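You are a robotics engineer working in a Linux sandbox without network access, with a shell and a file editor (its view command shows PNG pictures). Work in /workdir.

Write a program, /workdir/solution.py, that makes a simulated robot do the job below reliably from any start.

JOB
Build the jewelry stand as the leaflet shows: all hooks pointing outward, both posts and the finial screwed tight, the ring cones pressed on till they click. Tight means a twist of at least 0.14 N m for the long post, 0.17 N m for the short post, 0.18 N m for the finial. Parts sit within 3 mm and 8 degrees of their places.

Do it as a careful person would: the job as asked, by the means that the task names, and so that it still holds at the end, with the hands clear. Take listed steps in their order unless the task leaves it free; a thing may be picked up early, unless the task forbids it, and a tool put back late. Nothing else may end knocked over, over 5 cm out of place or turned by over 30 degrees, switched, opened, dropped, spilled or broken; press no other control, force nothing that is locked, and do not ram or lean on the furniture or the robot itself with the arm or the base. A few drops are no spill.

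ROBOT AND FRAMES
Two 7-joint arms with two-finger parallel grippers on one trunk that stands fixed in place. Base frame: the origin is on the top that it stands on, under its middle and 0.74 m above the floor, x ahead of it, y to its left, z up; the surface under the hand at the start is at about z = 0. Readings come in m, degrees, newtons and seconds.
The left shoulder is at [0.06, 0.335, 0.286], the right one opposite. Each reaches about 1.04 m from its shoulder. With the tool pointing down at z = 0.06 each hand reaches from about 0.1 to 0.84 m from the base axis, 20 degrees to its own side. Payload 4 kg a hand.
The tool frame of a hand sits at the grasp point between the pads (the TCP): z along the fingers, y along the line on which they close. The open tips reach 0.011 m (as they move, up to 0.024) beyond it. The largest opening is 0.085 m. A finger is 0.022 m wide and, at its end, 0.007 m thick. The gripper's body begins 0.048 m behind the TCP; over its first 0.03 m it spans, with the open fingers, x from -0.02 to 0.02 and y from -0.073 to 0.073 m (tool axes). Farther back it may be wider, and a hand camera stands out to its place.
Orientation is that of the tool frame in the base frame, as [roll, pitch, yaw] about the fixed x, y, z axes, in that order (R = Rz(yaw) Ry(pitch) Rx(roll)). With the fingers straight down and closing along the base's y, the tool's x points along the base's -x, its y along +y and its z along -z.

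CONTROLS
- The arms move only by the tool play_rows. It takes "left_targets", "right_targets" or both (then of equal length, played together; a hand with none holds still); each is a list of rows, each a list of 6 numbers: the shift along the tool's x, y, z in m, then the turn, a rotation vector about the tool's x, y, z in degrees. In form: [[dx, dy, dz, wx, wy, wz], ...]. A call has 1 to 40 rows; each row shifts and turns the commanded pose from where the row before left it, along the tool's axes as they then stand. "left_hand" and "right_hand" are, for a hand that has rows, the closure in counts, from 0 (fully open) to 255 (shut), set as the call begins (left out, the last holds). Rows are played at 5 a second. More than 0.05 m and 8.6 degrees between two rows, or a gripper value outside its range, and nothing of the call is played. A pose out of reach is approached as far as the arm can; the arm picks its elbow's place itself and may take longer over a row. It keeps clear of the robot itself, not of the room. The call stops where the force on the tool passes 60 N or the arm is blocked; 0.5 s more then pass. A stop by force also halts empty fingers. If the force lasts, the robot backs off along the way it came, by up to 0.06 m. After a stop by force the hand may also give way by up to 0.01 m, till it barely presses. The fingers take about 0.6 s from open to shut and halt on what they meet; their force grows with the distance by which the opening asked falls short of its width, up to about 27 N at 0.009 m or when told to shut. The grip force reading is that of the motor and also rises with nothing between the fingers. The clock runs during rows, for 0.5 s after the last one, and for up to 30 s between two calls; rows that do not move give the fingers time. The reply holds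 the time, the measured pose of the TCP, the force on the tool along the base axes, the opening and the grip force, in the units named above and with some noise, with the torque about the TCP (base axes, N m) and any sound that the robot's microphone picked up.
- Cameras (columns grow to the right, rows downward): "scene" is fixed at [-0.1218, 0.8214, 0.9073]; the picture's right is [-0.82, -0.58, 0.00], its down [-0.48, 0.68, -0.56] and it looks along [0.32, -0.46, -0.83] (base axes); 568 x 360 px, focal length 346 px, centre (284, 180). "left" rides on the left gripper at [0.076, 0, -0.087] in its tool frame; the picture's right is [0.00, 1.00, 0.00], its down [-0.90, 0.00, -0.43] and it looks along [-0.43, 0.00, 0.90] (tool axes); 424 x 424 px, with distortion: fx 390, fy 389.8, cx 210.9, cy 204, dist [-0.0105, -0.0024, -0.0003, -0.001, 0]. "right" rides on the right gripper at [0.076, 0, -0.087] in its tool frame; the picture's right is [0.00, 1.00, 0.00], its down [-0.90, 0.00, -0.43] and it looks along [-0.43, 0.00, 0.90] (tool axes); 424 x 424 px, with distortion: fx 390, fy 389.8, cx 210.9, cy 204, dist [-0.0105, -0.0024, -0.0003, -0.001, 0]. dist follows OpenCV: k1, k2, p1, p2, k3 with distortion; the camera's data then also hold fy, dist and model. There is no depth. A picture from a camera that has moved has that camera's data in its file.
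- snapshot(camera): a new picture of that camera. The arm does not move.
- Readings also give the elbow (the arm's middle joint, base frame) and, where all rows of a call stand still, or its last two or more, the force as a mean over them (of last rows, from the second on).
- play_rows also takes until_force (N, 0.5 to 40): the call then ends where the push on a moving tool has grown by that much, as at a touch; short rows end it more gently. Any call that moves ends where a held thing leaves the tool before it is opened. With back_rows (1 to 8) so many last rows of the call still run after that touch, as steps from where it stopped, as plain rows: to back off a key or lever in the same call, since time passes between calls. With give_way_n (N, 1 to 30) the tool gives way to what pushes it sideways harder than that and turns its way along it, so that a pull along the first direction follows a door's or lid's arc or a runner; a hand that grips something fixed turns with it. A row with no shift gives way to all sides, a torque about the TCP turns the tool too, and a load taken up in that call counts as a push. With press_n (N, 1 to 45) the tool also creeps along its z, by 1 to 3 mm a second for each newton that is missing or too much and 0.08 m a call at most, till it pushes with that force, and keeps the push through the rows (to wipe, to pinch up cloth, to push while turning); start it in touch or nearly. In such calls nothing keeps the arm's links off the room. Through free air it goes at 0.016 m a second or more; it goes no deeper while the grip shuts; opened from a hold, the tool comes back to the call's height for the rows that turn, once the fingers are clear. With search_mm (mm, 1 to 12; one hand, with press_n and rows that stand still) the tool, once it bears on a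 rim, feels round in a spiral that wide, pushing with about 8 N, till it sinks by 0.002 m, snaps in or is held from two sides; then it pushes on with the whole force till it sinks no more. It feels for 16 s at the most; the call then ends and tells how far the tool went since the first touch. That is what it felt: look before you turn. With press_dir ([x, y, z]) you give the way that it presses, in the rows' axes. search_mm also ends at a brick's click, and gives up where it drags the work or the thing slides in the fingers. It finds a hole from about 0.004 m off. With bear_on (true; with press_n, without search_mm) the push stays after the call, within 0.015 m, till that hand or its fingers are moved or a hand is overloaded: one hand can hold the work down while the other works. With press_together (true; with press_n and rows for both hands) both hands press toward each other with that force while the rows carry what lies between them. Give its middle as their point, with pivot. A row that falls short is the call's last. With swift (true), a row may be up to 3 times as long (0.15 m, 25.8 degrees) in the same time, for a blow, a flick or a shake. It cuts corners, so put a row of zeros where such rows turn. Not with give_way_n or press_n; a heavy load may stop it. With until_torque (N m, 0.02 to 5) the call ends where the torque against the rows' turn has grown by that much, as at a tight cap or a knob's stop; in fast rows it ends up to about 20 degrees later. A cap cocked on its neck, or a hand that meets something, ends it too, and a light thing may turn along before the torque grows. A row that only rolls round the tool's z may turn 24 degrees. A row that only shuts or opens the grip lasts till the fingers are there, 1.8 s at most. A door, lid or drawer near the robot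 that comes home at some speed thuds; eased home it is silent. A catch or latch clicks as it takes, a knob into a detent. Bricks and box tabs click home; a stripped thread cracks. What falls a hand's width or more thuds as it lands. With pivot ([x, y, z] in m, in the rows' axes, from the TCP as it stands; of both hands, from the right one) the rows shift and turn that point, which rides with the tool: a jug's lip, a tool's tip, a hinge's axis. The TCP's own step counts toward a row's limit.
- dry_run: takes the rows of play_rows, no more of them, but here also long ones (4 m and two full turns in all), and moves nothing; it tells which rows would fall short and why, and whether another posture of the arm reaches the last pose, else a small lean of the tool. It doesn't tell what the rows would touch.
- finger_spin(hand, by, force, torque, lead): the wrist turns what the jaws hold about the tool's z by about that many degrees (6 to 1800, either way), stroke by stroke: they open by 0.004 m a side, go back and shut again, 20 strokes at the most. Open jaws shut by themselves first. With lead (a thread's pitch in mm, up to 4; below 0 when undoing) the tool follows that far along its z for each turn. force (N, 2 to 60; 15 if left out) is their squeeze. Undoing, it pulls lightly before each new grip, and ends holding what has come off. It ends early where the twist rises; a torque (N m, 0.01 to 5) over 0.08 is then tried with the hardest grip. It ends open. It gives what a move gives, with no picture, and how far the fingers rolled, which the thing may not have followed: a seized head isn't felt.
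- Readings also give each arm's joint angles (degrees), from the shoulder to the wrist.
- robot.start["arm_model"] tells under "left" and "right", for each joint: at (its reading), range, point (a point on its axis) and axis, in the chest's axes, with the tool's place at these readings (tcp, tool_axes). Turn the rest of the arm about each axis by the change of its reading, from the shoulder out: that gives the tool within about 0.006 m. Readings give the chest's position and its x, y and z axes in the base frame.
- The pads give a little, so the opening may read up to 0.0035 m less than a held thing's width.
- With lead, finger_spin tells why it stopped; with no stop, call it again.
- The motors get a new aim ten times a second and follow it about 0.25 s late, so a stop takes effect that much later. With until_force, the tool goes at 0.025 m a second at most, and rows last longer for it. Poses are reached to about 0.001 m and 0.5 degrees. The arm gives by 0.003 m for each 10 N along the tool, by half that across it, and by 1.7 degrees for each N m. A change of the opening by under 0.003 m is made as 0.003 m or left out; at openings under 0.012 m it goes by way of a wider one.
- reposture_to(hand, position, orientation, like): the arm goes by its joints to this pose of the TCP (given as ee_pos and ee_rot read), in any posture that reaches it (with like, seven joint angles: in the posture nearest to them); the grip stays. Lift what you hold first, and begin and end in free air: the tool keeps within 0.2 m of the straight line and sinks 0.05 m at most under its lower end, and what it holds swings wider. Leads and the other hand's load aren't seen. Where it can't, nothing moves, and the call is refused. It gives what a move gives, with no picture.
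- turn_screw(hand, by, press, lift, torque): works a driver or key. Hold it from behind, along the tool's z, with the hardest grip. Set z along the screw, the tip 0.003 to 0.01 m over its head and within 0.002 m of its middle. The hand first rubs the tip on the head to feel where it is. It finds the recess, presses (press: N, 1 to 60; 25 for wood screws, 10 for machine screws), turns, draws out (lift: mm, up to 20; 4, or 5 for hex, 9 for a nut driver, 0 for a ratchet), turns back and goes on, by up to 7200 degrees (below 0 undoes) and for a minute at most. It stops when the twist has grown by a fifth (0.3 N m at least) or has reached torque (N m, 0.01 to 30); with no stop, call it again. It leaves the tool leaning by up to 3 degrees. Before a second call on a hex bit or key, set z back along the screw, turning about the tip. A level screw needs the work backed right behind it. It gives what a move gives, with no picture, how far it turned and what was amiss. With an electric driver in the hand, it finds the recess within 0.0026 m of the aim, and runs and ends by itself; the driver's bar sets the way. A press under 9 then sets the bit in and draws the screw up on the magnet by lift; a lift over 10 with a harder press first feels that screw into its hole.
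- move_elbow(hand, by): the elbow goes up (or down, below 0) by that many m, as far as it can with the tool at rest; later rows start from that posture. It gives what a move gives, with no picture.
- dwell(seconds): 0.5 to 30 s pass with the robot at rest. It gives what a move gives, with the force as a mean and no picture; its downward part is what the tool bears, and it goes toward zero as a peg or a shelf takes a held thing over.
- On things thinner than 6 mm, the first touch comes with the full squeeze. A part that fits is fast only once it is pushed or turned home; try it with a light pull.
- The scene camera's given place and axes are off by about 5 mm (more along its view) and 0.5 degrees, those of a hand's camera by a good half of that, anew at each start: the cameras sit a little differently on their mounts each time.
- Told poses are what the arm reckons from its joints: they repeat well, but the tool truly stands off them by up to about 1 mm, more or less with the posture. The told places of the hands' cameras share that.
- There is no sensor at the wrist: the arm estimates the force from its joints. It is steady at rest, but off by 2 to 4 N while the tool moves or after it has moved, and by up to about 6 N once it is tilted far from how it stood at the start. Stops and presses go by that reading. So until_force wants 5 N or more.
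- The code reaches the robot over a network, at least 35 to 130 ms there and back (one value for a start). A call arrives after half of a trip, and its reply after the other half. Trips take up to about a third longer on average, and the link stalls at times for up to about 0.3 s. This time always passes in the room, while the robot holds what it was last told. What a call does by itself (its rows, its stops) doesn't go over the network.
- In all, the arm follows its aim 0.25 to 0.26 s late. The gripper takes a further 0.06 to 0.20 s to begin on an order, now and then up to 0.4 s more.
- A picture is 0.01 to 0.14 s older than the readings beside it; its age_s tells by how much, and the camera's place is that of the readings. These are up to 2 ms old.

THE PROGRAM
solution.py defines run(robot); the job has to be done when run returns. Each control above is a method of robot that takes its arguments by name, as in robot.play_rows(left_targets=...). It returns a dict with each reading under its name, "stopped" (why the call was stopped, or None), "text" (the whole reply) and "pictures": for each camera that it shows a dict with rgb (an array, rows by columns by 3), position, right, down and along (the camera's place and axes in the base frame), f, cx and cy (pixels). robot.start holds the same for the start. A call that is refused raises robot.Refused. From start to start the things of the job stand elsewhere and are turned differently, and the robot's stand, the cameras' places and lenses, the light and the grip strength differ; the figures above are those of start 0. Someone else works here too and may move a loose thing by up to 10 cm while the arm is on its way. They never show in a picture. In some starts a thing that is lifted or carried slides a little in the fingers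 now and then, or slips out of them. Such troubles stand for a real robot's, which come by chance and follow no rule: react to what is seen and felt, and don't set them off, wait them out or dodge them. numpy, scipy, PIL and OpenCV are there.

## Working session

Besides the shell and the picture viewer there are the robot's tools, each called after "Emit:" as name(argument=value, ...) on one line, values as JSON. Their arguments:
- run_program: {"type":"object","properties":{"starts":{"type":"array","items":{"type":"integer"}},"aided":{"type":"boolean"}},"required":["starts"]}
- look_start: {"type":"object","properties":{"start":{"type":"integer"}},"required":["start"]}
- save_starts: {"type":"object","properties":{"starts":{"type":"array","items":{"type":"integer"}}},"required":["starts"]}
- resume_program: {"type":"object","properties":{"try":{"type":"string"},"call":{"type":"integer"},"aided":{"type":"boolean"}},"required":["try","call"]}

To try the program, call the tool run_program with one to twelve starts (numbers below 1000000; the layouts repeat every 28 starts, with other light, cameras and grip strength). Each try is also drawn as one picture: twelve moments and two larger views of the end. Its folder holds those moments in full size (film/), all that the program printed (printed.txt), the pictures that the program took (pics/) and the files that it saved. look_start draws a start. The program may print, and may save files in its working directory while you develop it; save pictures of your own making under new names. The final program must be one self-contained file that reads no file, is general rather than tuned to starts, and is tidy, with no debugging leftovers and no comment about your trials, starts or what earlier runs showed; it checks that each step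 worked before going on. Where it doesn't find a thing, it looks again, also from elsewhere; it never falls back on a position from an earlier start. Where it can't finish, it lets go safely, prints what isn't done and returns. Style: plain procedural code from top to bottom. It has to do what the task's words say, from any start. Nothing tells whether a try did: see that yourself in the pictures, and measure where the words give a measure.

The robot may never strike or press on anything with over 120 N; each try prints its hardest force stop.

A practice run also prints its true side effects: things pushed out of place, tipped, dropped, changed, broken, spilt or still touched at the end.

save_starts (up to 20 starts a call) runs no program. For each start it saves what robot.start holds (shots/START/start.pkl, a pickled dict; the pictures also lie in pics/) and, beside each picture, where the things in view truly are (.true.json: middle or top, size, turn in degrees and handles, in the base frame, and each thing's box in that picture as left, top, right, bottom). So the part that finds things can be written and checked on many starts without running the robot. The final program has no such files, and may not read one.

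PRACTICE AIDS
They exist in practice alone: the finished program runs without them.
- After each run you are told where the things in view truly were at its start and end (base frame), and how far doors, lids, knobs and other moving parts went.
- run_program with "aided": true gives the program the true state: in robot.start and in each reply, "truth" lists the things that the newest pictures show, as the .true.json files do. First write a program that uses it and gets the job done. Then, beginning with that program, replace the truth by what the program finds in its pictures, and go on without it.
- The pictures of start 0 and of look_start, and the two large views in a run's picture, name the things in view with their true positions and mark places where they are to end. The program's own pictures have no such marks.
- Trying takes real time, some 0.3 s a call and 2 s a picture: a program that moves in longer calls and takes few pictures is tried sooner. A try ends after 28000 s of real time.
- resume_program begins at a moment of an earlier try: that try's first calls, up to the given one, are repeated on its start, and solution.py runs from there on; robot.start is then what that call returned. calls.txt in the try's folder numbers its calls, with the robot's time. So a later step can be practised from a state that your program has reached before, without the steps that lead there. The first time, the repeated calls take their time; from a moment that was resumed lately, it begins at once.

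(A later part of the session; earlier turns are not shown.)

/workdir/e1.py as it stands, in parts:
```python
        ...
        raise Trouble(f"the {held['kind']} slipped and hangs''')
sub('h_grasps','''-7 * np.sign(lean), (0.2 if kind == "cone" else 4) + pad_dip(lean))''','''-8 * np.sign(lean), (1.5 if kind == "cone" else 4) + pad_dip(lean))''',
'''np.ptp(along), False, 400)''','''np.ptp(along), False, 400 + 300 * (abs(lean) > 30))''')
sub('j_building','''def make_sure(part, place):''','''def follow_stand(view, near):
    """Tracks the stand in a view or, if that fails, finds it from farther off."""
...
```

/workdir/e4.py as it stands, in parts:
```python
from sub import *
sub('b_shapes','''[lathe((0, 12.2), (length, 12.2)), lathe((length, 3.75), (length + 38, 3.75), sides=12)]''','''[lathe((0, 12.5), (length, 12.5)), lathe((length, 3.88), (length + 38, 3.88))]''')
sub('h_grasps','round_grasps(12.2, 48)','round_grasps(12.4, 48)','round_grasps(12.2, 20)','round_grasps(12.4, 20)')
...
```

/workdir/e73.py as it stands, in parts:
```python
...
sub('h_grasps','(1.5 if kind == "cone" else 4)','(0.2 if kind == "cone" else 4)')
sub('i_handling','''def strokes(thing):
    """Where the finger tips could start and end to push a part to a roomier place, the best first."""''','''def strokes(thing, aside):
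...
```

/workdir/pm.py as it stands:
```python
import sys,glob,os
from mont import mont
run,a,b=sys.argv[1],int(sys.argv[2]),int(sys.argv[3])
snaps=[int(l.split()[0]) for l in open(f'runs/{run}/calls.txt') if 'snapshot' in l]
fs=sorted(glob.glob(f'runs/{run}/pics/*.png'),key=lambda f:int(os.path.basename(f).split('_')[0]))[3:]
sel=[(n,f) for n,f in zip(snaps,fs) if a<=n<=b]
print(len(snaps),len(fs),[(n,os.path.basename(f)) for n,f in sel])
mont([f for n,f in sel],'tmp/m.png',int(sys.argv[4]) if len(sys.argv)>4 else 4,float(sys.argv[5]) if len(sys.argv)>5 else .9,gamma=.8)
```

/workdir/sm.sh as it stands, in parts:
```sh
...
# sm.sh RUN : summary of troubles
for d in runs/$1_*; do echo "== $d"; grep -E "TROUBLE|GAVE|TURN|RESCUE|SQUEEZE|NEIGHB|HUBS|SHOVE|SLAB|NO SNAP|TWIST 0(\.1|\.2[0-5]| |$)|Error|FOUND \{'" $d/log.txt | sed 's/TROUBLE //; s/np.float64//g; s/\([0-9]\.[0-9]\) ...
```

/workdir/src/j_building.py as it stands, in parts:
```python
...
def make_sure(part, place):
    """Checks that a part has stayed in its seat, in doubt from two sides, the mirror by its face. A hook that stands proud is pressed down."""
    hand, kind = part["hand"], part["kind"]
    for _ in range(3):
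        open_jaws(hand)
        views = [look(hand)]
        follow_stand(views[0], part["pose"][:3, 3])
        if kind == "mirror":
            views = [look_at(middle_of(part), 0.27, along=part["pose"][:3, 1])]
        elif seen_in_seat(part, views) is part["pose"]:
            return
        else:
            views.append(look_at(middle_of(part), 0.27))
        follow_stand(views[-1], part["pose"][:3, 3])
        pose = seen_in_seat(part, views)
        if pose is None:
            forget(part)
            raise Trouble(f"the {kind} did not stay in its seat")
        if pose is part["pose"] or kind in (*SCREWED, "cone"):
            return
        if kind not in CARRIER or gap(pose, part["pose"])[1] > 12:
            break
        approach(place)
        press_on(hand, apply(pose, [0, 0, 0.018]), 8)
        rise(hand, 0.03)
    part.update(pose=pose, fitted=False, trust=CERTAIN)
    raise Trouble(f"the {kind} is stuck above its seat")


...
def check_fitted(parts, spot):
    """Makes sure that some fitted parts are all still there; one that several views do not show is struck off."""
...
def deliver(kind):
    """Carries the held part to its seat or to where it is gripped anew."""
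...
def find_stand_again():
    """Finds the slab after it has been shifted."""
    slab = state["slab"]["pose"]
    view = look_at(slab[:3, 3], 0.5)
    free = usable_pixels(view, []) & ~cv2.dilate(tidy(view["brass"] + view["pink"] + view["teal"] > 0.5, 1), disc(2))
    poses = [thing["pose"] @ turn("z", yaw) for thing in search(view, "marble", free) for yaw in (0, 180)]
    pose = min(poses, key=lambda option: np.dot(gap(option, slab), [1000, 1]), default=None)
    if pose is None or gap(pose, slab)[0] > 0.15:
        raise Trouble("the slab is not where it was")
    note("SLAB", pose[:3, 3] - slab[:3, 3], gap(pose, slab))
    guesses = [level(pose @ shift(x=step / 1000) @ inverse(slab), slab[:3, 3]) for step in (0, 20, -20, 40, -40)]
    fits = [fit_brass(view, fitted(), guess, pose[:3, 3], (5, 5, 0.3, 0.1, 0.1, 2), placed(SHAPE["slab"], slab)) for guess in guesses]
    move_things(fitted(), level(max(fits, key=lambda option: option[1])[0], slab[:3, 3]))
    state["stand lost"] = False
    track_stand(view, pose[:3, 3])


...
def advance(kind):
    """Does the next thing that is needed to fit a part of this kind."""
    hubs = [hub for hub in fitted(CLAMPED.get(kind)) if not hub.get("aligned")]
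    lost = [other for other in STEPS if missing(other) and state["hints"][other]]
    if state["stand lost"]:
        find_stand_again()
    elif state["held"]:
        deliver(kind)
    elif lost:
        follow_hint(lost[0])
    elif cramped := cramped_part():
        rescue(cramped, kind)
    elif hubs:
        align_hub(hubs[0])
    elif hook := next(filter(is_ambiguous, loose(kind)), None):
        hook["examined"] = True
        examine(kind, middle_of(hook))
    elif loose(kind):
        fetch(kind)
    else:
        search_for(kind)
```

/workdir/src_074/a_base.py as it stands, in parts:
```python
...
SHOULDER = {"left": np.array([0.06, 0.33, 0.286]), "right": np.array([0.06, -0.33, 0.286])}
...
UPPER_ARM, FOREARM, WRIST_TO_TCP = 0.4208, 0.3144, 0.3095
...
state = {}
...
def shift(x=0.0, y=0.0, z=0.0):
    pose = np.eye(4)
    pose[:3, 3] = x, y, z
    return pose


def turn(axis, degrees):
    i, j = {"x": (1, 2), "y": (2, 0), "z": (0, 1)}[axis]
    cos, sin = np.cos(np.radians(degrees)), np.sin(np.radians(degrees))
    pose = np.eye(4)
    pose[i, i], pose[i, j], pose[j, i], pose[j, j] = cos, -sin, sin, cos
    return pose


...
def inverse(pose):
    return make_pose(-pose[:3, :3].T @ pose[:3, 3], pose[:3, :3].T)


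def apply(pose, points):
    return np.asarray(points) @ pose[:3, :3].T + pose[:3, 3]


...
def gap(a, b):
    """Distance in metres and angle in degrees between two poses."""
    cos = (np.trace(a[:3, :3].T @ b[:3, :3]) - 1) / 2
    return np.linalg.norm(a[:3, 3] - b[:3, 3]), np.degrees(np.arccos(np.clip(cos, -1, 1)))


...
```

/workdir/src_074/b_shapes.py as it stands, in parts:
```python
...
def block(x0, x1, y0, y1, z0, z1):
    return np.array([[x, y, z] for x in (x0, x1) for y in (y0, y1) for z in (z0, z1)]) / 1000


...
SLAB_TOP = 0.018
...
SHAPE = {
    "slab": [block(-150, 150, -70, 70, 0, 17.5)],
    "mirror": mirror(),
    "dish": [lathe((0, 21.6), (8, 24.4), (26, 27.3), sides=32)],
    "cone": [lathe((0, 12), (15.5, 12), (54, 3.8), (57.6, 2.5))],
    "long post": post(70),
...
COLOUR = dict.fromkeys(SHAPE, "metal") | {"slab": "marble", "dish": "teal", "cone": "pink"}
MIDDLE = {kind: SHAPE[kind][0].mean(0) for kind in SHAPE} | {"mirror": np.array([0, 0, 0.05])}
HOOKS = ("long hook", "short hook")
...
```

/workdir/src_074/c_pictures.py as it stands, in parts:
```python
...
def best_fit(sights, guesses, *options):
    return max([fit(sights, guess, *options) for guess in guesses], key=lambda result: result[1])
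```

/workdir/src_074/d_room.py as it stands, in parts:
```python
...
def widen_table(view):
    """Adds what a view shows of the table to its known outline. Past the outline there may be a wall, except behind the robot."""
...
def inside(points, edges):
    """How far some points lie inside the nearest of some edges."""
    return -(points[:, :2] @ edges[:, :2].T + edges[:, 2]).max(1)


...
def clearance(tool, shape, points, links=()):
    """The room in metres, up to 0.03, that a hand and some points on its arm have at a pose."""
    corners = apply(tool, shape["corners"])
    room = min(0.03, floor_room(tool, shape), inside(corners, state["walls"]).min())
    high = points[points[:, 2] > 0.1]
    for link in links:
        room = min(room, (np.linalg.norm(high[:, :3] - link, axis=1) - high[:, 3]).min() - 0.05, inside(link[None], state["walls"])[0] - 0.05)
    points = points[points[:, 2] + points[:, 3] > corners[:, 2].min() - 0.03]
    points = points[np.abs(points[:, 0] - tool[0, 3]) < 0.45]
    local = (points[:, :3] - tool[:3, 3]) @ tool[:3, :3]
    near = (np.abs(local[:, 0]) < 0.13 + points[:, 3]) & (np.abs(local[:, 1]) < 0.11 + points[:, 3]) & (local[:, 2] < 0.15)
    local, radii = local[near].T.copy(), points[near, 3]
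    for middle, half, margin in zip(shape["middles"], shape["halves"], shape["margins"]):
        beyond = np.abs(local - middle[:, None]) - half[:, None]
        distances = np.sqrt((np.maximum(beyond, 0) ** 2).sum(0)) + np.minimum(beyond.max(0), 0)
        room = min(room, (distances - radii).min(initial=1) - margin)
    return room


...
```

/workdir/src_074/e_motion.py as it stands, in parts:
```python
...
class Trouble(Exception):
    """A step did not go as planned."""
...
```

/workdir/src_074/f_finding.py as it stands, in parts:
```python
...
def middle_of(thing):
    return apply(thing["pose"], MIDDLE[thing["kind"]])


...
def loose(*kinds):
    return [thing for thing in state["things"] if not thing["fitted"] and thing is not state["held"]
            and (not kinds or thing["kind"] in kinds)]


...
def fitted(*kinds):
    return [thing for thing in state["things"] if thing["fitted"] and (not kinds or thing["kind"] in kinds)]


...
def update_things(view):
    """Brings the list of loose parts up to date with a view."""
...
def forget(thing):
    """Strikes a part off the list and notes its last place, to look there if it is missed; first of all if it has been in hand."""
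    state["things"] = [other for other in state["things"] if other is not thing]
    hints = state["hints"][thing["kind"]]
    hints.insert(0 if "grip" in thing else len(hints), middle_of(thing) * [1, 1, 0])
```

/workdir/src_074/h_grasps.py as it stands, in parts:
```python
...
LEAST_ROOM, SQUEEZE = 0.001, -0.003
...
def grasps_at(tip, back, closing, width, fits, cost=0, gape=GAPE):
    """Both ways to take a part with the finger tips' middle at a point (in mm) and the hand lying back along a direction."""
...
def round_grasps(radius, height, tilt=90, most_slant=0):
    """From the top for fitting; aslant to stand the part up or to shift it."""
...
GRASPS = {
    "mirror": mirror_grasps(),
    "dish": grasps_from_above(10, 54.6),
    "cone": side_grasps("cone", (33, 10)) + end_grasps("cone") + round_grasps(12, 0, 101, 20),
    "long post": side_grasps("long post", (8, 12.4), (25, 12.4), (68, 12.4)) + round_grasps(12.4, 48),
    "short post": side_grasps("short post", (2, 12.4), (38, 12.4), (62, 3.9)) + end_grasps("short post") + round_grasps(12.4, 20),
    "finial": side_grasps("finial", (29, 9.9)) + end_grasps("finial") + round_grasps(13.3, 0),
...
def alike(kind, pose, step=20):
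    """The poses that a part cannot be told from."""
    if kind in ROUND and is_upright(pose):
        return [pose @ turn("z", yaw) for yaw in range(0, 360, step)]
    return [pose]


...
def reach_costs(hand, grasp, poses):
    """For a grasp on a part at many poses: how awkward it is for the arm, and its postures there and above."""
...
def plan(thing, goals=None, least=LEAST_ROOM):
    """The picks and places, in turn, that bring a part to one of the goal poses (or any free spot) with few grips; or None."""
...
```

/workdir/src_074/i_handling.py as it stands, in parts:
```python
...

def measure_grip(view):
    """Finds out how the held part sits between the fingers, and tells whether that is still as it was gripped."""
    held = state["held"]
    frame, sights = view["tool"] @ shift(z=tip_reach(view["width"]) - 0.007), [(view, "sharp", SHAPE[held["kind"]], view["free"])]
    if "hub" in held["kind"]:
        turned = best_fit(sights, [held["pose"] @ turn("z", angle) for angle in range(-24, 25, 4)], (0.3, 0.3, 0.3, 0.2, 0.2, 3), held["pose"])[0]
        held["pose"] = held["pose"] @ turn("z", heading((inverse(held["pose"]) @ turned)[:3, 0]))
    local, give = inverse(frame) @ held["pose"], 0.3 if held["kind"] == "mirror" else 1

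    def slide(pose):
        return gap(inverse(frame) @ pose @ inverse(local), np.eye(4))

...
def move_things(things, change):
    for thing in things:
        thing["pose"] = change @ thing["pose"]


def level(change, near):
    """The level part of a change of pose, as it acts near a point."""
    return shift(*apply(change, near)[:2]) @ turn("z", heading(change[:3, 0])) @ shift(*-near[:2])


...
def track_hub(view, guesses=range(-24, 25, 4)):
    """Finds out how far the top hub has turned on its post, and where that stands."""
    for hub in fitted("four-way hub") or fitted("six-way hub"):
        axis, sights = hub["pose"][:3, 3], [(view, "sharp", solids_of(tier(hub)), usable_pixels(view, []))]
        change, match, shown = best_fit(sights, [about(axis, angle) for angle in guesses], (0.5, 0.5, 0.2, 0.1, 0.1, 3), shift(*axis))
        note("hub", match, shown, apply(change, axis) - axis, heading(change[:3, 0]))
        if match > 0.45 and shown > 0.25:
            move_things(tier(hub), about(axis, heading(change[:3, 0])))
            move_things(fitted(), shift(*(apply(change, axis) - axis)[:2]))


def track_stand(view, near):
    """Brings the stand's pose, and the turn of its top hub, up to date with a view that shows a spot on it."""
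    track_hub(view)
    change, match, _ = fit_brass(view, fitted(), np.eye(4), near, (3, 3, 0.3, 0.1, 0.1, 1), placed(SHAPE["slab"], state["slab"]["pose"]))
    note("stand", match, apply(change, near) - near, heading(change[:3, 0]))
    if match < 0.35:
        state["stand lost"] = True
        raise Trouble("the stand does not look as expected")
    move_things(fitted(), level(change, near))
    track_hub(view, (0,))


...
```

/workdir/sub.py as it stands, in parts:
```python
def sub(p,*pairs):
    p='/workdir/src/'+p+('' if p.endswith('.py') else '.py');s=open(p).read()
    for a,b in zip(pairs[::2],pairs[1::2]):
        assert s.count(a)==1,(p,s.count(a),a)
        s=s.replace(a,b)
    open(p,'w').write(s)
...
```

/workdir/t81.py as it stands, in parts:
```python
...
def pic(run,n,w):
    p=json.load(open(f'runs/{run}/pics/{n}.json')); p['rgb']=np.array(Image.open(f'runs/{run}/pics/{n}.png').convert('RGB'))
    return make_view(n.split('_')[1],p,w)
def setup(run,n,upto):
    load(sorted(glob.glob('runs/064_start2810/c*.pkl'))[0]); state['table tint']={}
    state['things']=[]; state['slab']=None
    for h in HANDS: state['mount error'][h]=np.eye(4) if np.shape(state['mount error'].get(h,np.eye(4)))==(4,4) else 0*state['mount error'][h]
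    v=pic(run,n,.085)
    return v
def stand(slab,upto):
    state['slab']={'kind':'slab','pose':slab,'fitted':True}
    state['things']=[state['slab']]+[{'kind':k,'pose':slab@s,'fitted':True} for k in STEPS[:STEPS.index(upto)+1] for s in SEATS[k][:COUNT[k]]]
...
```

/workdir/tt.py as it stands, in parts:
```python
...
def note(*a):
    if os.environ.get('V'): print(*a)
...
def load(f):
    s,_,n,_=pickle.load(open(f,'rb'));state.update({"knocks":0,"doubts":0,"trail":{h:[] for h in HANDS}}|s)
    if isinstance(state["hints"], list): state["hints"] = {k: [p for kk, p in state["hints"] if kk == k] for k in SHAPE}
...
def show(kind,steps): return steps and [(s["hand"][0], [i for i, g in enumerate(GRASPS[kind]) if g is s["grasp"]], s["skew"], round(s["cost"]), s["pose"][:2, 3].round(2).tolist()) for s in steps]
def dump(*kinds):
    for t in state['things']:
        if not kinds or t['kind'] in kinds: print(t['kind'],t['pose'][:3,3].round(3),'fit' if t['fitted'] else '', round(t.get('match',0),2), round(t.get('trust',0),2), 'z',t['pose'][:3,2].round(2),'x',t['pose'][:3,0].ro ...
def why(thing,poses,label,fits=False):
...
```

View /workdir/tmp/m.png

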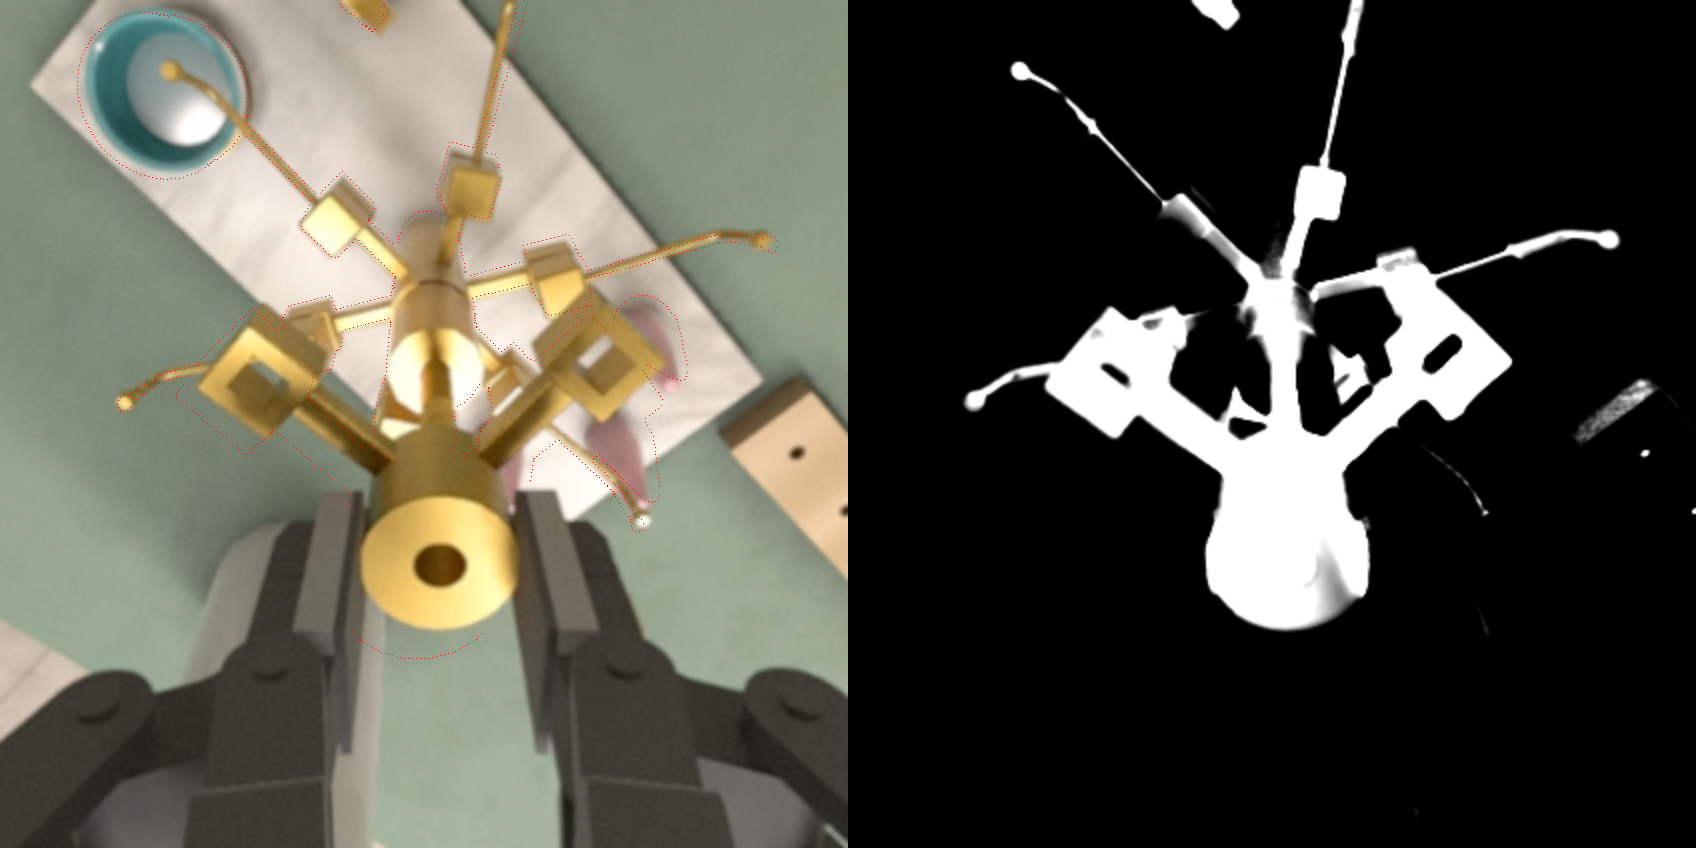

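```bash
cd /workdir && python - <<'E'
from sub import *
sub('b_shapes','''MIDDLE = {kind:''','''WHOLE_MIRROR = [np.vstack(SHAPE["mirror"][:-1]), block(-17, 17, -3, 3, 0, 20)]
MIDDLE = {kind:''')
sub('i_handling','''def measure_grip(view):
    """Finds out how the held part sits between the fingers, and tells whether that is still as it was gripped."""
    held = state["held"]
''','''def measure_rim_grip(view):
    """A mirror that is held across its rim can roll and swing between the pads; its tab shows how far."""
    held = state["held"]
    centre, to_tab = held["pose"] @ shift(*MIDDLE["mirror"]), shift(*-MIDDLE["mirror"])
    guesses = [centre @ turn("x", swing) @ turn("y", roll) @ to_tab for swing in (0, 10, -10, 20, -20) for roll in (0, 7, -7, 14, -14)]
    fits = [best_fit([(view, colour, WHOLE_MIRROR, view["free"])], guesses, (0.5, 2, 2, 8, 8, 2), centre, (12, 8, 5, 3, 2))
            for colour in ("brass", "sharp")]
    pose, match, _ = max(fits, key=lambda result: result[1])
    note("rim grip", match, (inverse(held["pose"]) @ pose)[:3, 3], gap(held["pose"], pose))
    if match > 0.6:
        held["pose"], held["grip"] = pose, inverse(view["tool"]) @ pose
    return match > 0.6


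def measure_grip(view):
    """Finds out how the held part sits between the fingers, and tells whether that is still as it was gripped."""
    held = state["held"]
    if held["kind"] == "mirror" and held["width"] > 0.04:
        return measure_rim_grip(view)
''',
'''    """Finds out how far the top hub has turned on its post, and where that stands."""''',
'''    """Finds out how far the top hub has turned on its post, and where that stands; tells whether it was seen."""''',
'''            move_things(fitted(), shift(*(apply(change, axis) - axis)[:2]))
''','''            move_things(fitted(), shift(*(apply(change, axis) - axis)[:2]))
            return True
    return False
''',
'''    track_hub(view)
    change, match''','''    hub_seen = track_hub(view)
    change, match''',
'''    if match < 0.35:
        state["stand lost"] = True
        raise Trouble("the stand does not look as expected")
    move_things(fitted(), level(change, near))
''','''    if match >= 0.35:
        move_things(fitted(), level(change, near))
    elif not hub_seen:
        state["stand lost"] = 1
        raise Trouble("the stand does not look as expected")
''')
sub('j_building','''        if pose is None:
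            forget(part)
            raise Trouble(f"the {kind} did not stay''','''        if pose is None and kind in HOOKS:
            return check_fitted([part], middle_of(part))
        if pose is None:
            forget(part)
            raise Trouble(f"the {kind} did not stay''',
'''    if pose is None or gap(pose, slab)[0] > 0.15:
''','''    if pose is None or gap(pose, slab)[0] > 0.15:
        state["stand lost"] += 1
''',
'state["stand lost"] = False','state["stand lost"] = 0',
'''    if state["stand lost"]:
        find_stand_again()
''','''    if state["stand lost"] > 3 and state["held"]:
        deliver(None)
    elif state["stand lost"]:
        find_stand_again()
''',
'''    """Finds the slab after it has been shifted."""''','''    """Finds the slab after it has been shifted. Vain looks are counted, as a held part may be hiding it."""''')
sub('h_grasps','''(68, 12.4)) + round_grasps(12.4, 48),''','''(68, 12.4))
    + grasps_at((0, 0, 58), (0, 0, 1), (0, 1, 0), 24.8, True, 900) + round_grasps(12.4, 48),''')
E
grep -n "stand lost" src/*.py | cut -c1-150; grep -n "^UPPER_ARM\|WRIST_TO_TCP =" src/a_base.py
cat > t82.py <<'E'
exec(open('tt.py').read())
load('runs/060_start2224/c0218.pkl'); dump('long post','slab')
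print(len(fitted()), state['held'] and state['held']['kind'])
for d in (.25,.235,.224,.215,.205):
    seat=shift(.06+d,-.335,SLAB_TOP)
    poses=np.array(alike('long post',seat))
    print(d,[(i,round(reach_costs('right',g,poses)[0].min()),round(np.linalg.norm((seat@g['tool'])[:3,3]+[0,0,WRIST_TO_TCP]-SHOULDER['right']),4)) if np.isfinite(reach_costs('right',g,poses)[0].min()) else (i,None,round(np.linalg.norm((seat@g['tool'])[:3,3]+[0,0,WRIST_TO_TCP]-SHOULDER['right']),4)) for i,g in enumerate(GRASPS['long post']) if g['fits']])
print(np.sqrt(UPPER_ARM**2+FOREARM**2+2*UPPER_ARM*FOREARM*np.cos(np.radians([143,144,145]))))
E
python t82.py | sed 's/np.float64//g'; python pm.py 074_start2835 560 600 4 0.8 | cut -c1-500
```

```text
src/DEV.py:51:    state.update({"trail": {hand: [] for hand in HANDS}, "examined": [], "failed": [], "doubts": 0, "heard": "", "last": None, "stand lo
src/g_survey.py:12:        "things": [], "slab": None, "stand lost": False, "last": None,
src/i_handling.py:114:        state["stand lost"] = 1
src/j_building.py:464:        state["stand lost"] += 1
src/j_building.py:470:    state["stand lost"] = 0
src/j_building.py:483:    if state["stand lost"] > 3 and state["held"]:
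src/j_building.py:485:    elif state["stand lost"]:
19:UPPER_ARM, FOREARM, WRIST_TO_TCP = 0.4208, 0.3144, 0.3095
slab [0.289 0.349 0.   ] fit 0 0 z [-0.  0.  1.] x [-0. -1.  0.]
long post [ 0.461  0.337 -0.   ]  0.94 1.11 z [ 0. -0.  1.] x [ 1.   -0.07 -0.  ]
6 None
0.25 [(18, 29, (0.2786)), (19, 29, (0.2786)), (20, 47, (0.2735)), (21, 47, (0.2735))]
0.235 [(18, 49, (0.2652)), (19, 49, (0.2652)), (20, 73, (0.2599)), (21, 73, (0.2599))]
0.224 [(18, 67, (0.2555)), (19, 67, (0.2555)), (20, None, (0.25)), (21, None, (0.25))]
0.215 [(18, None, (0.2477)), (19, None, (0.2477)), (20, None, (0.242)), (21, None, (0.242))]
0.205 [(18, None, (0.2391)), (19, None, (0.2391)), (20, None, (0.2331)), (21, None, (0.2331))]
[0.2542 0.2487 0.2433]
124 124 [(563, '619_right.png'), (567, '623_left.png'), (569, '625_left.png'), (571, '627_left.png'), (573, '629_left.png'), (575, '631_left.png'), (578, '634_left.png'), (580, '636_left.png'), (582, '638_left.png'), (584, '640_left.png'), (587, '643_right.png'), (589, '646_right.png'), (591, '648_right.png'), (594, '651_right.png'), (597, '654_right.png'), (599, '656_right.png')]
```

View /workdir/tmp/m.png

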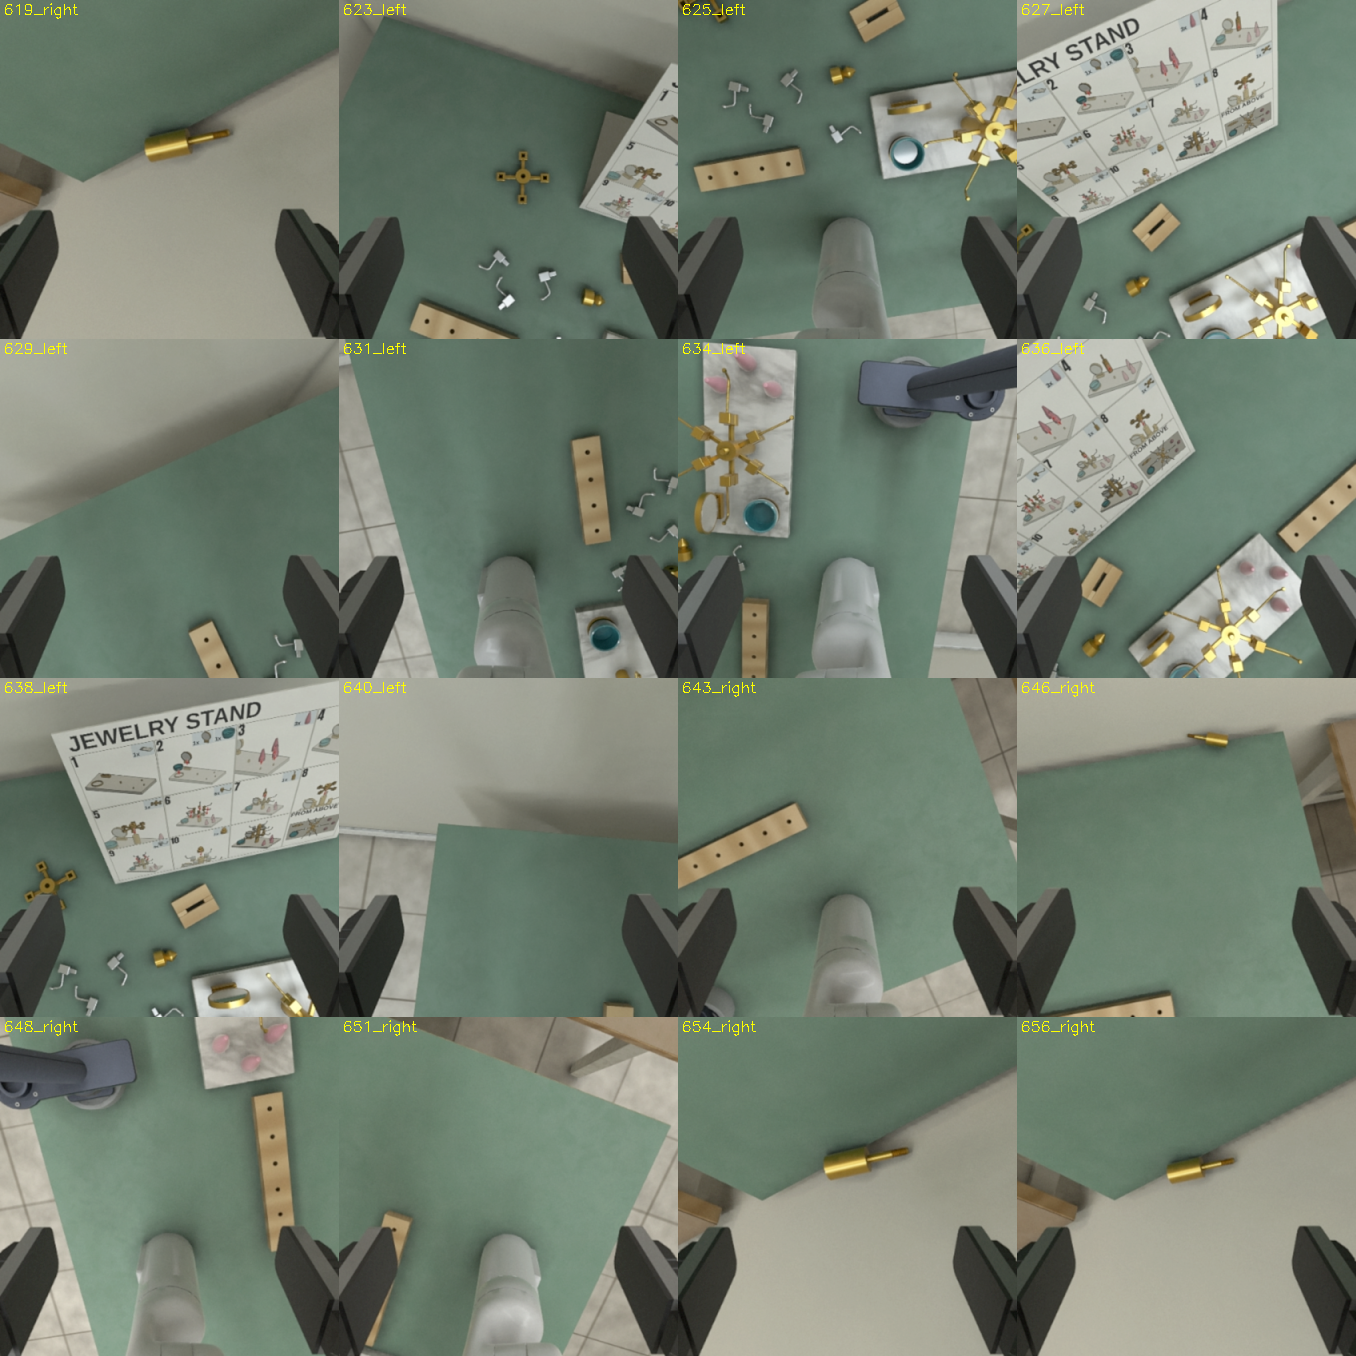

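```bash
cd /workdir && python - <<'E'
from sub import *
sub('g_survey','"stand lost": False','"stand lost": 0')
sub('d_room','''    """The room in metres, up to 0.03, that a hand and some points on its arm have at a pose."""''',
'''    """The room in metres, up to 0.03, that a hand and some points on its arm have at a pose.

    Only the fingers may reach a little past the table's outline, to take a part that lies on its edge."""''',
'inside(corners, state["walls"]).min())','(inside(corners, state["walls"]) + 0.016 - 4 * shape["corner margins"]).min())')
E
sed -n 30,75p src/DEV.py | cut -c1-260; cat src/T_a.py; sed -n 1,24p src/g_survey.py | cut -c1-220
cat > t83.py <<'E'
exec(open('t81.py').read().split("run='074_start2826'")[0])
run='074_start2835'
v=setup(run,'619_right','x'); state['held']=None
state['table']=np.zeros((0,2))
fs=sorted(glob.glob(f'runs/{run}/pics/*_[lr]*.png'),key=lambda f:int(os.path.basename(f).split('_')[0]))
for f in fs[:22]:
    widen_table(pic(run,os.path.basename(f)[:-4],.085))
print(state['walls'].round(3))
stand(shift(.28,.2)@turn('z',-90),'long hook')
state['clutter']=state['clutter'][:0] if hasattr(state.get('clutter'),'shape') else state.get('clutter')
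for n in ('619_right','654_right','656_right'): update_things(pic(run,n,.085))
dump('short post'); t=loose('short post')[0]; print(middle_of(t),inside(middle_of(t)[None],state['walls']))
why(t,[t['pose']],'pick')
print(show('short post',plan(t)),show('short post',plan(t,least=SQUEEZE)))
E
timeout 100 python t83.py 2>&1 | sed 's/np.float64//g' | tail -22
```

```text
NPIC = [0]
def look(hand):
    NCALL[0] += 1
    r = state["robot"].snapshot(camera=hand)
    p = r["pictures"][hand]
    NPIC[0] += 1
    state["truth"] = r.get("truth")
    log("  #%d" % NCALL[0], "picture", NPIC[0], hand)
    pickle.dump({"hand": hand, "picture": p, "width": opening(hand), "truth": r.get("truth"),
                 "state": {k: state[k] for k in ("table tint", "mount", "mount error", "things", "held")}}, open("v%03d.pkl" % NPIC[0], "wb"))
    view, held = make_view(hand, p, opening(hand)), state["held"]
    if held:
        held["pose"] = view["tool"] @ held["grip"]
    return view | {"n": NPIC[0]}
def note(*a):
    log(*[round(float(x), 4) if isinstance(x, (float, np.floating)) else np.array(x) if isinstance(x, tuple) else x for x in a])
def checkpoint(name, **extra):
    log("CHECKPOINT", name, NCALL[0])
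    pickle.dump(({k: v for k, v in state.items() if k != "robot"}, extra, NCALL[0], NPIC[0]), open("c%04d.pkl" % NCALL[0], "wb"))
def restore(robot, path):
    s, extra, NCALL[0], NPIC[0] = pickle.load(open(path, "rb"))
    state.update({"trail": {hand: [] for hand in HANDS}, "examined": [], "failed": [], "doubts": 0, "heard": "", "last": None, "stand lost": False, "sweeps": 0, "rest": {hand: np.array([np.sign(SHOULDER[hand][1]) * 60, 0, 0, 70, 0, 100, 0]) for hand in HANDS}}
    if isinstance(state["hints"], list): state["hints"] = {k: [s for kk, s in state["hints"] if kk == k] for k in SHAPE}
    return extra
RESUME = None
def run(robot):
    t0, left = time.time(), []
    try:
        if RESUME:
            restore(robot, RESUME)
        else:
            survey(begin(robot))
            note("FOUND", {k: n for k in SHAPE for n in [sum(t["kind"] == k for t in state["things"])] if n != COUNT[k]})
        while True:
            try:
                build()
                note("HUBS", [misalignment(h) for h in fitted("six-way hub", "four-way hub")])
                break
            except Trouble as e:
                kind = (unfinished() or ["look"])[0]
                log("GAVE UP", e)
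                left.append(kind)
                break
        checkpoint("leave")
        leave()
    except Exception:
        log(traceback.format_exc())
        left.append("CRASH")
    checkpoint("end")
    print(left, round(state["reading"]["time"]), round(time.time() - t0), __import__("resource").getrusage(0).ru_maxrss // 1024, "MB")


# ---------------------------------------------------------------- surveying the table

def begin(robot):
    """Sets up what is known at the outset, and gives the first pictures."""
    state.update({
        "robot": robot, "reading": robot.start, "heard": "", "held": None, "parked": set(),
        "rest": {hand: rest_posture(hand, 60, 0) for hand in HANDS}, "trail": {hand: [] for hand in HANDS},
        "table tint": {}, "mount": {}, "mount error": {}, "lens": {},
        "table": FEET.data, "leaflet": np.zeros((0, 3)), "clutter": np.zeros(len(FINE_GRID), bool),
        "things": [], "slab": None, "stand lost": 0, "last": None,
        "eyes": [], "examined": [], "failed": [], "hints": {kind: [] for kind in SHAPE}, "doubts": 0, "sweeps": 0, "knocks": 0,
    })
    views = [make_view("scene", robot.start["pictures"]["scene"])]
    for hand in HANDS:
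        state["mount"][hand] = inverse(tool_pose(hand)) @ told_eye(robot.start["pictures"][hand])
        views.append(make_view(hand, robot.start["pictures"][hand], opening(hand)))
        state["lens"][hand] = views[-1]["lens"]
    for view in views:
        widen_table(view)
    return [view["shot"] for view in views]


 [ 0.018  1.    -0.859]
 [ 0.705  0.709 -1.064]
 [ 0.434 -0.901 -0.897]
 [ 0.006 -1.    -0.653]
 [ 1.     0.013 -0.739]
 [ 1.     0.004 -0.733]
 [ 0.017 -1.    -0.66 ]
 [ 0.027 -1.    -0.667]
 [-0.002 -1.    -0.651]
 [-0.195 -0.981 -0.652]
 [-0.022 -1.    -0.652]]
Traceback (most recent call last):
  File "/workdir/t83.py", line 11, in <module>
    for n in ('619_right','654_right','656_right'): update_things(pic(run,n,.085))
                                                    ~~~~~~~~~~~~~^^^^^^^^^^^^^^^^^
  File "/workdir/src/f_finding.py", line 175, in update_things
    map_clutter(view)
    ~~~~~~~~~~~^^^^^^
  File "/workdir/src/d_room.py", line 84, in map_clutter
    state["clutter"][near[shown]] = (pick_pixels(stray, low) & pick_pixels(stray, high))[shown]
    ~~~~~~~~~~~~~~~~^^^^^^^^^^^^^
IndexError: index 53880 is out of bounds for axis 0 with size 0
```

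```bash
cd /workdir && sed -i "s/^state\['clutter'\]=.*/state['clutter'][:]=False/; s/^print(state\['walls'\].*//" t83.py && timeout 100 python t83.py 2>&1 | sed 's/np.float64//g' | tail -12; grep -n "def survey" -A45 src/g_survey.py | cut -d- -f2- | cut -c1-200
```

```text
short post [ 0.715 -0.526  0.012]  0.82 1.22 z [ 0.36  0.93 -0.  ] x [-0. -0. -1.]
[ 0.7218 -0.5078  0.0125] [0.0127]
pick left []
pick right [(20, 156, -29, -29), (42, 70, -54, -54), (43, 77, -54, -54), (0, 78, -57, -57), (1, 75, -57, -57), (10, 72, -58, -58), (11, 80, -58, -58), (21, 7, -64, -64)]
None None
144:def survey(shots):
    """Finds the slab, the leaflet and the parts."""
    for attempt in range(3):
        shots += sweep_table(shots, attempt)
        pose = find_slab(views_of(shots))
        if pose is not None:
            map_leaflet(pose, [{key: view[key] for key in ("eye", "lens", "rgb", "free", "pale", "marble")} for view in views_of(shots)])
        if len(state["leaflet"]):
            break
    if pose is None:
        raise Trouble("the slab is nowhere to be seen")
    state["slab"] = {"kind": "slab", "pose": pose, "fitted": True}
    state["things"].append(state["slab"])
    for view in views_of(shots):
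        update_things(view)
    check_doubtful_things()


def check_doubtful_things():
    """Takes a second look at parts that were poorly seen or of which there seem to be too many."""
    for _ in range(8):
        surplus = [kind for kind in SHAPE if known(kind) > COUNT[kind]]
        doubtful = [thing for thing in loose() if thing.get("looks", 0) < 2 and (thing["trust"] < 0.6 or thing["kind"] in surplus)]
        if not doubtful:
            break
        thing = min(doubtful, key=lambda other: other["trust"])
        thing["looks"] = thing.get("looks", 0) + 1
        trust = thing["trust"]
        update_things(look_at(middle_of(thing), 0.36))
        if thing["trust"] == trust and thing["kind"] in surplus and trust < 0.6:
            forget(thing)
```

```bash
cd /workdir && cp src_074/d_room.py src/d_room.py && ./b.sh a '_adv = advance' 'def advance(kind):' '    if kind != "mirror": raise KeyError("done")' '    _adv(kind)' && tail -5 solution.py
```

```text
2398 solution.py
    print(left, round(state["reading"]["time"]), round(time.time() - t0), __import__("resource").getrusage(0).ru_maxrss // 1024, "MB")
_adv = advance
def advance(kind):
    if kind != "mirror": raise KeyError("done")
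    _adv(kind)
```

Emit:
run_program(starts=[2832])

```text
start 2832: the program ran to its end; ended at 234 s after 86 calls; force stops 0; side effects: none; picture: runs/075_start2832/film.png
truly, at the start (base frame, m): marble slab middle [0.29, 0.25, 0.016], turned -90.0 degrees; earring dish middle [0.129, 0.426, 0.013], turned -31.0 degrees; two-sided mirror middle [0.378, 0.497, 0.041], turned -56.0 degrees; six-way hub middle [0.187, -0.007, 0.013], turned -119.0 degrees; long hook middle [0.408, 0.041, 0.007], turned -22.0 degrees; long hook middle [0.405, -0.098, 0.007], turned -122.0 degrees; long hook middle [0.55, -0.05, 0.007], turned 61.0 degrees; long hook middle [0.266, -0.069, 0.005], turned 98.0 degrees; four-way hub middle [0.446, 0.385, 0.013], turned 94.0 degrees; short hook middle [0.359, 0.613, 0.007], turned -98.0 degrees; short hook middle [0.484, 0.526, 0.007], turned -15.0 degrees; short hook middle [0.129, 0.651, 0.007], turned 52.0 degrees; short hook middle [0.16, 0.33, 0.007], turned -85.0 degrees; ring cone middle [0.468, 0.179, 0.008], turned 158.0 degrees; ring cone middle [0.429, -0.184, 0.008], turned -39.0 degrees; ring cone middle [0.154, 0.139, 0.008], turned -129.0 degrees
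truly, at the end (base frame, m): marble slab middle [0.29, 0.25, 0.016], turned -90.0 degrees; earring dish middle [0.129, 0.426, 0.013], turned -31.0 degrees; two-sided mirror middle [0.336, 0.35, 0.059], turned 90.0 degrees; long hook middle [0.408, 0.041, 0.007], turned -22.0 degrees; long hook middle [0.405, -0.098, 0.007], turned -122.0 degrees; long hook middle [0.55, -0.05, 0.007], turned 61.0 degrees; four-way hub middle [0.446, 0.385, 0.013], turned 94.0 degrees; short hook middle [0.359, 0.613, 0.007], turned -98.0 degrees; short hook middle [0.484, 0.526, 0.007], turned -15.0 degrees; short hook middle [0.129, 0.651, 0.007], turned 52.0 degrees; short hook middle [0.379, 0.274, 0.007], turned -90.0 degrees; ring cone middle [0.468, 0.179, 0.008], turned 158.0 degrees; ring cone middle [0.429, -0.184, 0.008], turned -39.0 degrees; ring cone middle [0.154, 0.139, 0.008], turned -129.0 degrees; long post middle [0.4, 0.171, 0.054], turned -110.0 degrees; short post middle [0.137, 0.545, 0.013], turned -77.0 degrees
['CRASH'] 234 259 196 MB
```

```bash
cd /workdir && python final.py && grep -v "picture\|CHECK" runs/075_start2832/log.txt | cut -c1-170 | head -50
```

```text
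undefined set() 2292 lines; longest 159
    3.3   #1 repost r  [0.4094, -0.3304, 0.5101] F [-0.2, 0.7, -0.6] w 0.0852 4.0 
   11.0   #2 repost l  [0.3862, 0.4174, 0.4471] F [-0.2, 0.4, 0.8] w 0.0852 1.0 
   13.4   #4 repost l  [0.3862, 0.242, 0.4475] F [-0.5, 0.8, 0.7] w 0.0852 1.0 
   16.0   #6 repost l  [0.1848, 0.2056, 0.4099] F [-0.9, 1.1, 0.4] w 0.0852 2.0 
   21.6   #8 repost l  [0.2287, 0.6226, 0.4481] F [0.4, 1.3, 0.0] w 0.0852 2.0 
   24.1   #10 repost l  [0.1478, 0.482, 0.4096] F [-1.6, 2.8, 0.4] w 0.0852 0.0 
   29.0   #12 repost l  [0.3526, 0.1613, 0.4478] F [-0.7, -0.1, 1.5] w 0.0852 1.0 
   32.7   #14 repost l  [0.5194, 0.5955, 0.493] F [-0.2, 1.1, 0.8] w 0.0852 2.0 
   35.9   #16 repost l  [0.1473, 0.6562, 0.4477] F [1.0, 1.5, -0.8] w 0.0852 1.0 
   40.3   #18 repost l  [0.3977, 0.3302, 0.4475] F [-0.3, 1.0, 1.4] w 0.0852 0.0 
   44.4   #19 repost l  [0.147, 0.0036, 0.4476] F [-3.0, -1.2, 2.8] w 0.0852 3.0 
   49.4   #21 repost l  [0.4841, 0.2886, 0.3812] F [-0.8, -0.4, 2.1] w 0.0852 9.0 
   53.8   #22 repost l  [0.295, 0.7625, 0.2781] F [0.2, -0.1, 1.5] w 0.0852 1.0 
   55.2   #24 play_r l {'hand': 106} [0.2955, 0.7622, 0.2781] F [0.2, -0.1, 1.7] w 0.0491  
   56.4   #26 play_r l {'hand': 210} [0.2955, 0.7622, 0.2781] F [0.2, -0.2, 1.7] w 0.0152  
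   58.1   #28 play_r l {'hand': 0} [0.2955, 0.7622, 0.278] F [0.2, -0.1, 1.6] w 0.0852  
   60.2   #29 repost l  [0.2346, 0.6317, 0.5094] F [-1.0, 0.9, 0.2] w 0.0852 1.0 
   65.6   #30 repost r  [0.398, -0.3296, 0.4478] F [-1.5, 0.9, 1.2] w 0.0852 1.0 
   68.2   #32 repost r  [0.2304, -0.3764, 0.409] F [0.4, 0.1, 0.0] w 0.0852 1.0 
   73.1   #34 repost r  [0.6818, -0.1761, 0.2778] F [-1.4, 0.7, -1.2] w 0.0852 1.0 
   74.5   #36 play_r r {'hand': 106} [0.6816, -0.1765, 0.2784] F [-1.2, 0.8, -0.6] w 0.0501  
   76.0   #38 play_r r {'hand': 210} [0.6816, -0.1765, 0.2784] F [-1.2, 0.6, -0.5] w 0.0152  
   77.6   #40 play_r r {'hand': 0} [0.6816, -0.1765, 0.2783] F [-1.4, 0.5, -0.6] w 0.0848  
   77.6 FOUND {}
   77.6 RESCUE short hook [0.1565 0.3435 0.007 ] 203.3195
  114.4   #41 repost r  [0.1644, 0.3444, 0.0922] F [0.9, 0.2, -0.7] w 0.0848 2.0 
  114.4 spot short hook 0.72 1.0 [0.1648 0.3458 0.007 ]
  117.6   #43 play_r r {'hand': 183} [0.1646, 0.3456, 0.0607] F [-1.1, 0.2, 1.8] w 0.0237  
  119.8   #44 play_r r {'uforce': 10} [0.1647, 0.3453, 0.0323] F [0.0, -1.7, 1.3] w 0.0237  
  121.1   #45 play_r r {'hand': 255} [0.1644, 0.346, 0.0339] F [-2.0, -1.0, 1.8] w 0.014  
  121.1 gripped 0.014 0.014 [-0.0006 -0.0002 -0.0018]
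  125.6   #47 play_r r {'hand': 0} [0.164, 0.3454, 0.0918] F [-0.7, 1.0, 0.3] w 0.0848  
  125.6   #47 DROP play_rows ['left_ee_pos: [0.2345, 0.6326, 0.5094]', 'left_gripper_width: 0.0852', 'right_ee_pos: [0.164, 0.3454, 0.0918]', 'right_gripper_width: 0.0848
  125.6 TROUBLE the short hook slipped out of the fingers
  127.5   #48 repost r  [0.2729, 0.3038, 0.2442] F [-1.5, -1.1, 0.8] w 0.0848 2.0 
  127.5 RESCUE short hook [0.1825 0.3374 0.007 ] 135.8456
  143.7   #50 repost r  [0.1936, 0.3376, 0.0866] F [-1.0, -1.2, 0.1] w 0.0848 2.0 
  143.7 spot short hook 0.8071 1.0 [0.1886 0.3468 0.0069]
  146.1   #52 play_r r {'hand': 136} [0.1937, 0.3395, 0.0566] F [-0.5, 1.1, 0.6] w 0.0393  
  148.3   #53 play_r r {'uforce': 10} [0.1945, 0.3393, 0.0278] F [-0.3, -0.7, 2.6] w 0.0393  
  149.6   #54 play_r r {'hand': 255} [0.1942, 0.3392, 0.0277] F [-0.5, -0.6, 2.6] w 0.03  
  149.6 gripped 0.03 0.0298 [ 0.0005 -0.0004 -0.0008]
  152.6   #55 play_r r {'uforce': 14} [0.1945, 0.3388, 0.0881] F [0.3, -0.8, 0.4] w 0.03  
  156.0   #56 repost r  [0.3383, 0.3039, 0.1025] F [-0.6, -0.5, -0.2] w 0.03 1.0 
  159.4   #58 play_r r {'hand': 0} [0.4045, 0.2903, 0.0928] F [0.0, 2.4, 1.7] w 0.0852  
  159.4   #58 DROP reposture_to ['left_ee_pos: [0.2346, 0.6325, 0.5094]', 'left_gripper_width: 0.0852', 'right_ee_pos: [0.4045, 0.2903, 0.0928]', 'right_gripper_width: 0.
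  159.4 TROUBLE the short hook slipped out of the fingers
  163.8   #59 repost r  [0.2774, 0.2969, 0.2443] F [-0.7, 0.0, -0.4] w 0.0852 3.0 
  169.4   #61 repost r  [0.2545, 0.1731, 0.3432] F [0.1, 1.2, 1.2] w 0.0852 0.0 
  176.2   #63 repost r  [0.4089, -0.3302, 0.5096] F [0.6, 1.0, -0.4] w 0.0852 5.0 
```

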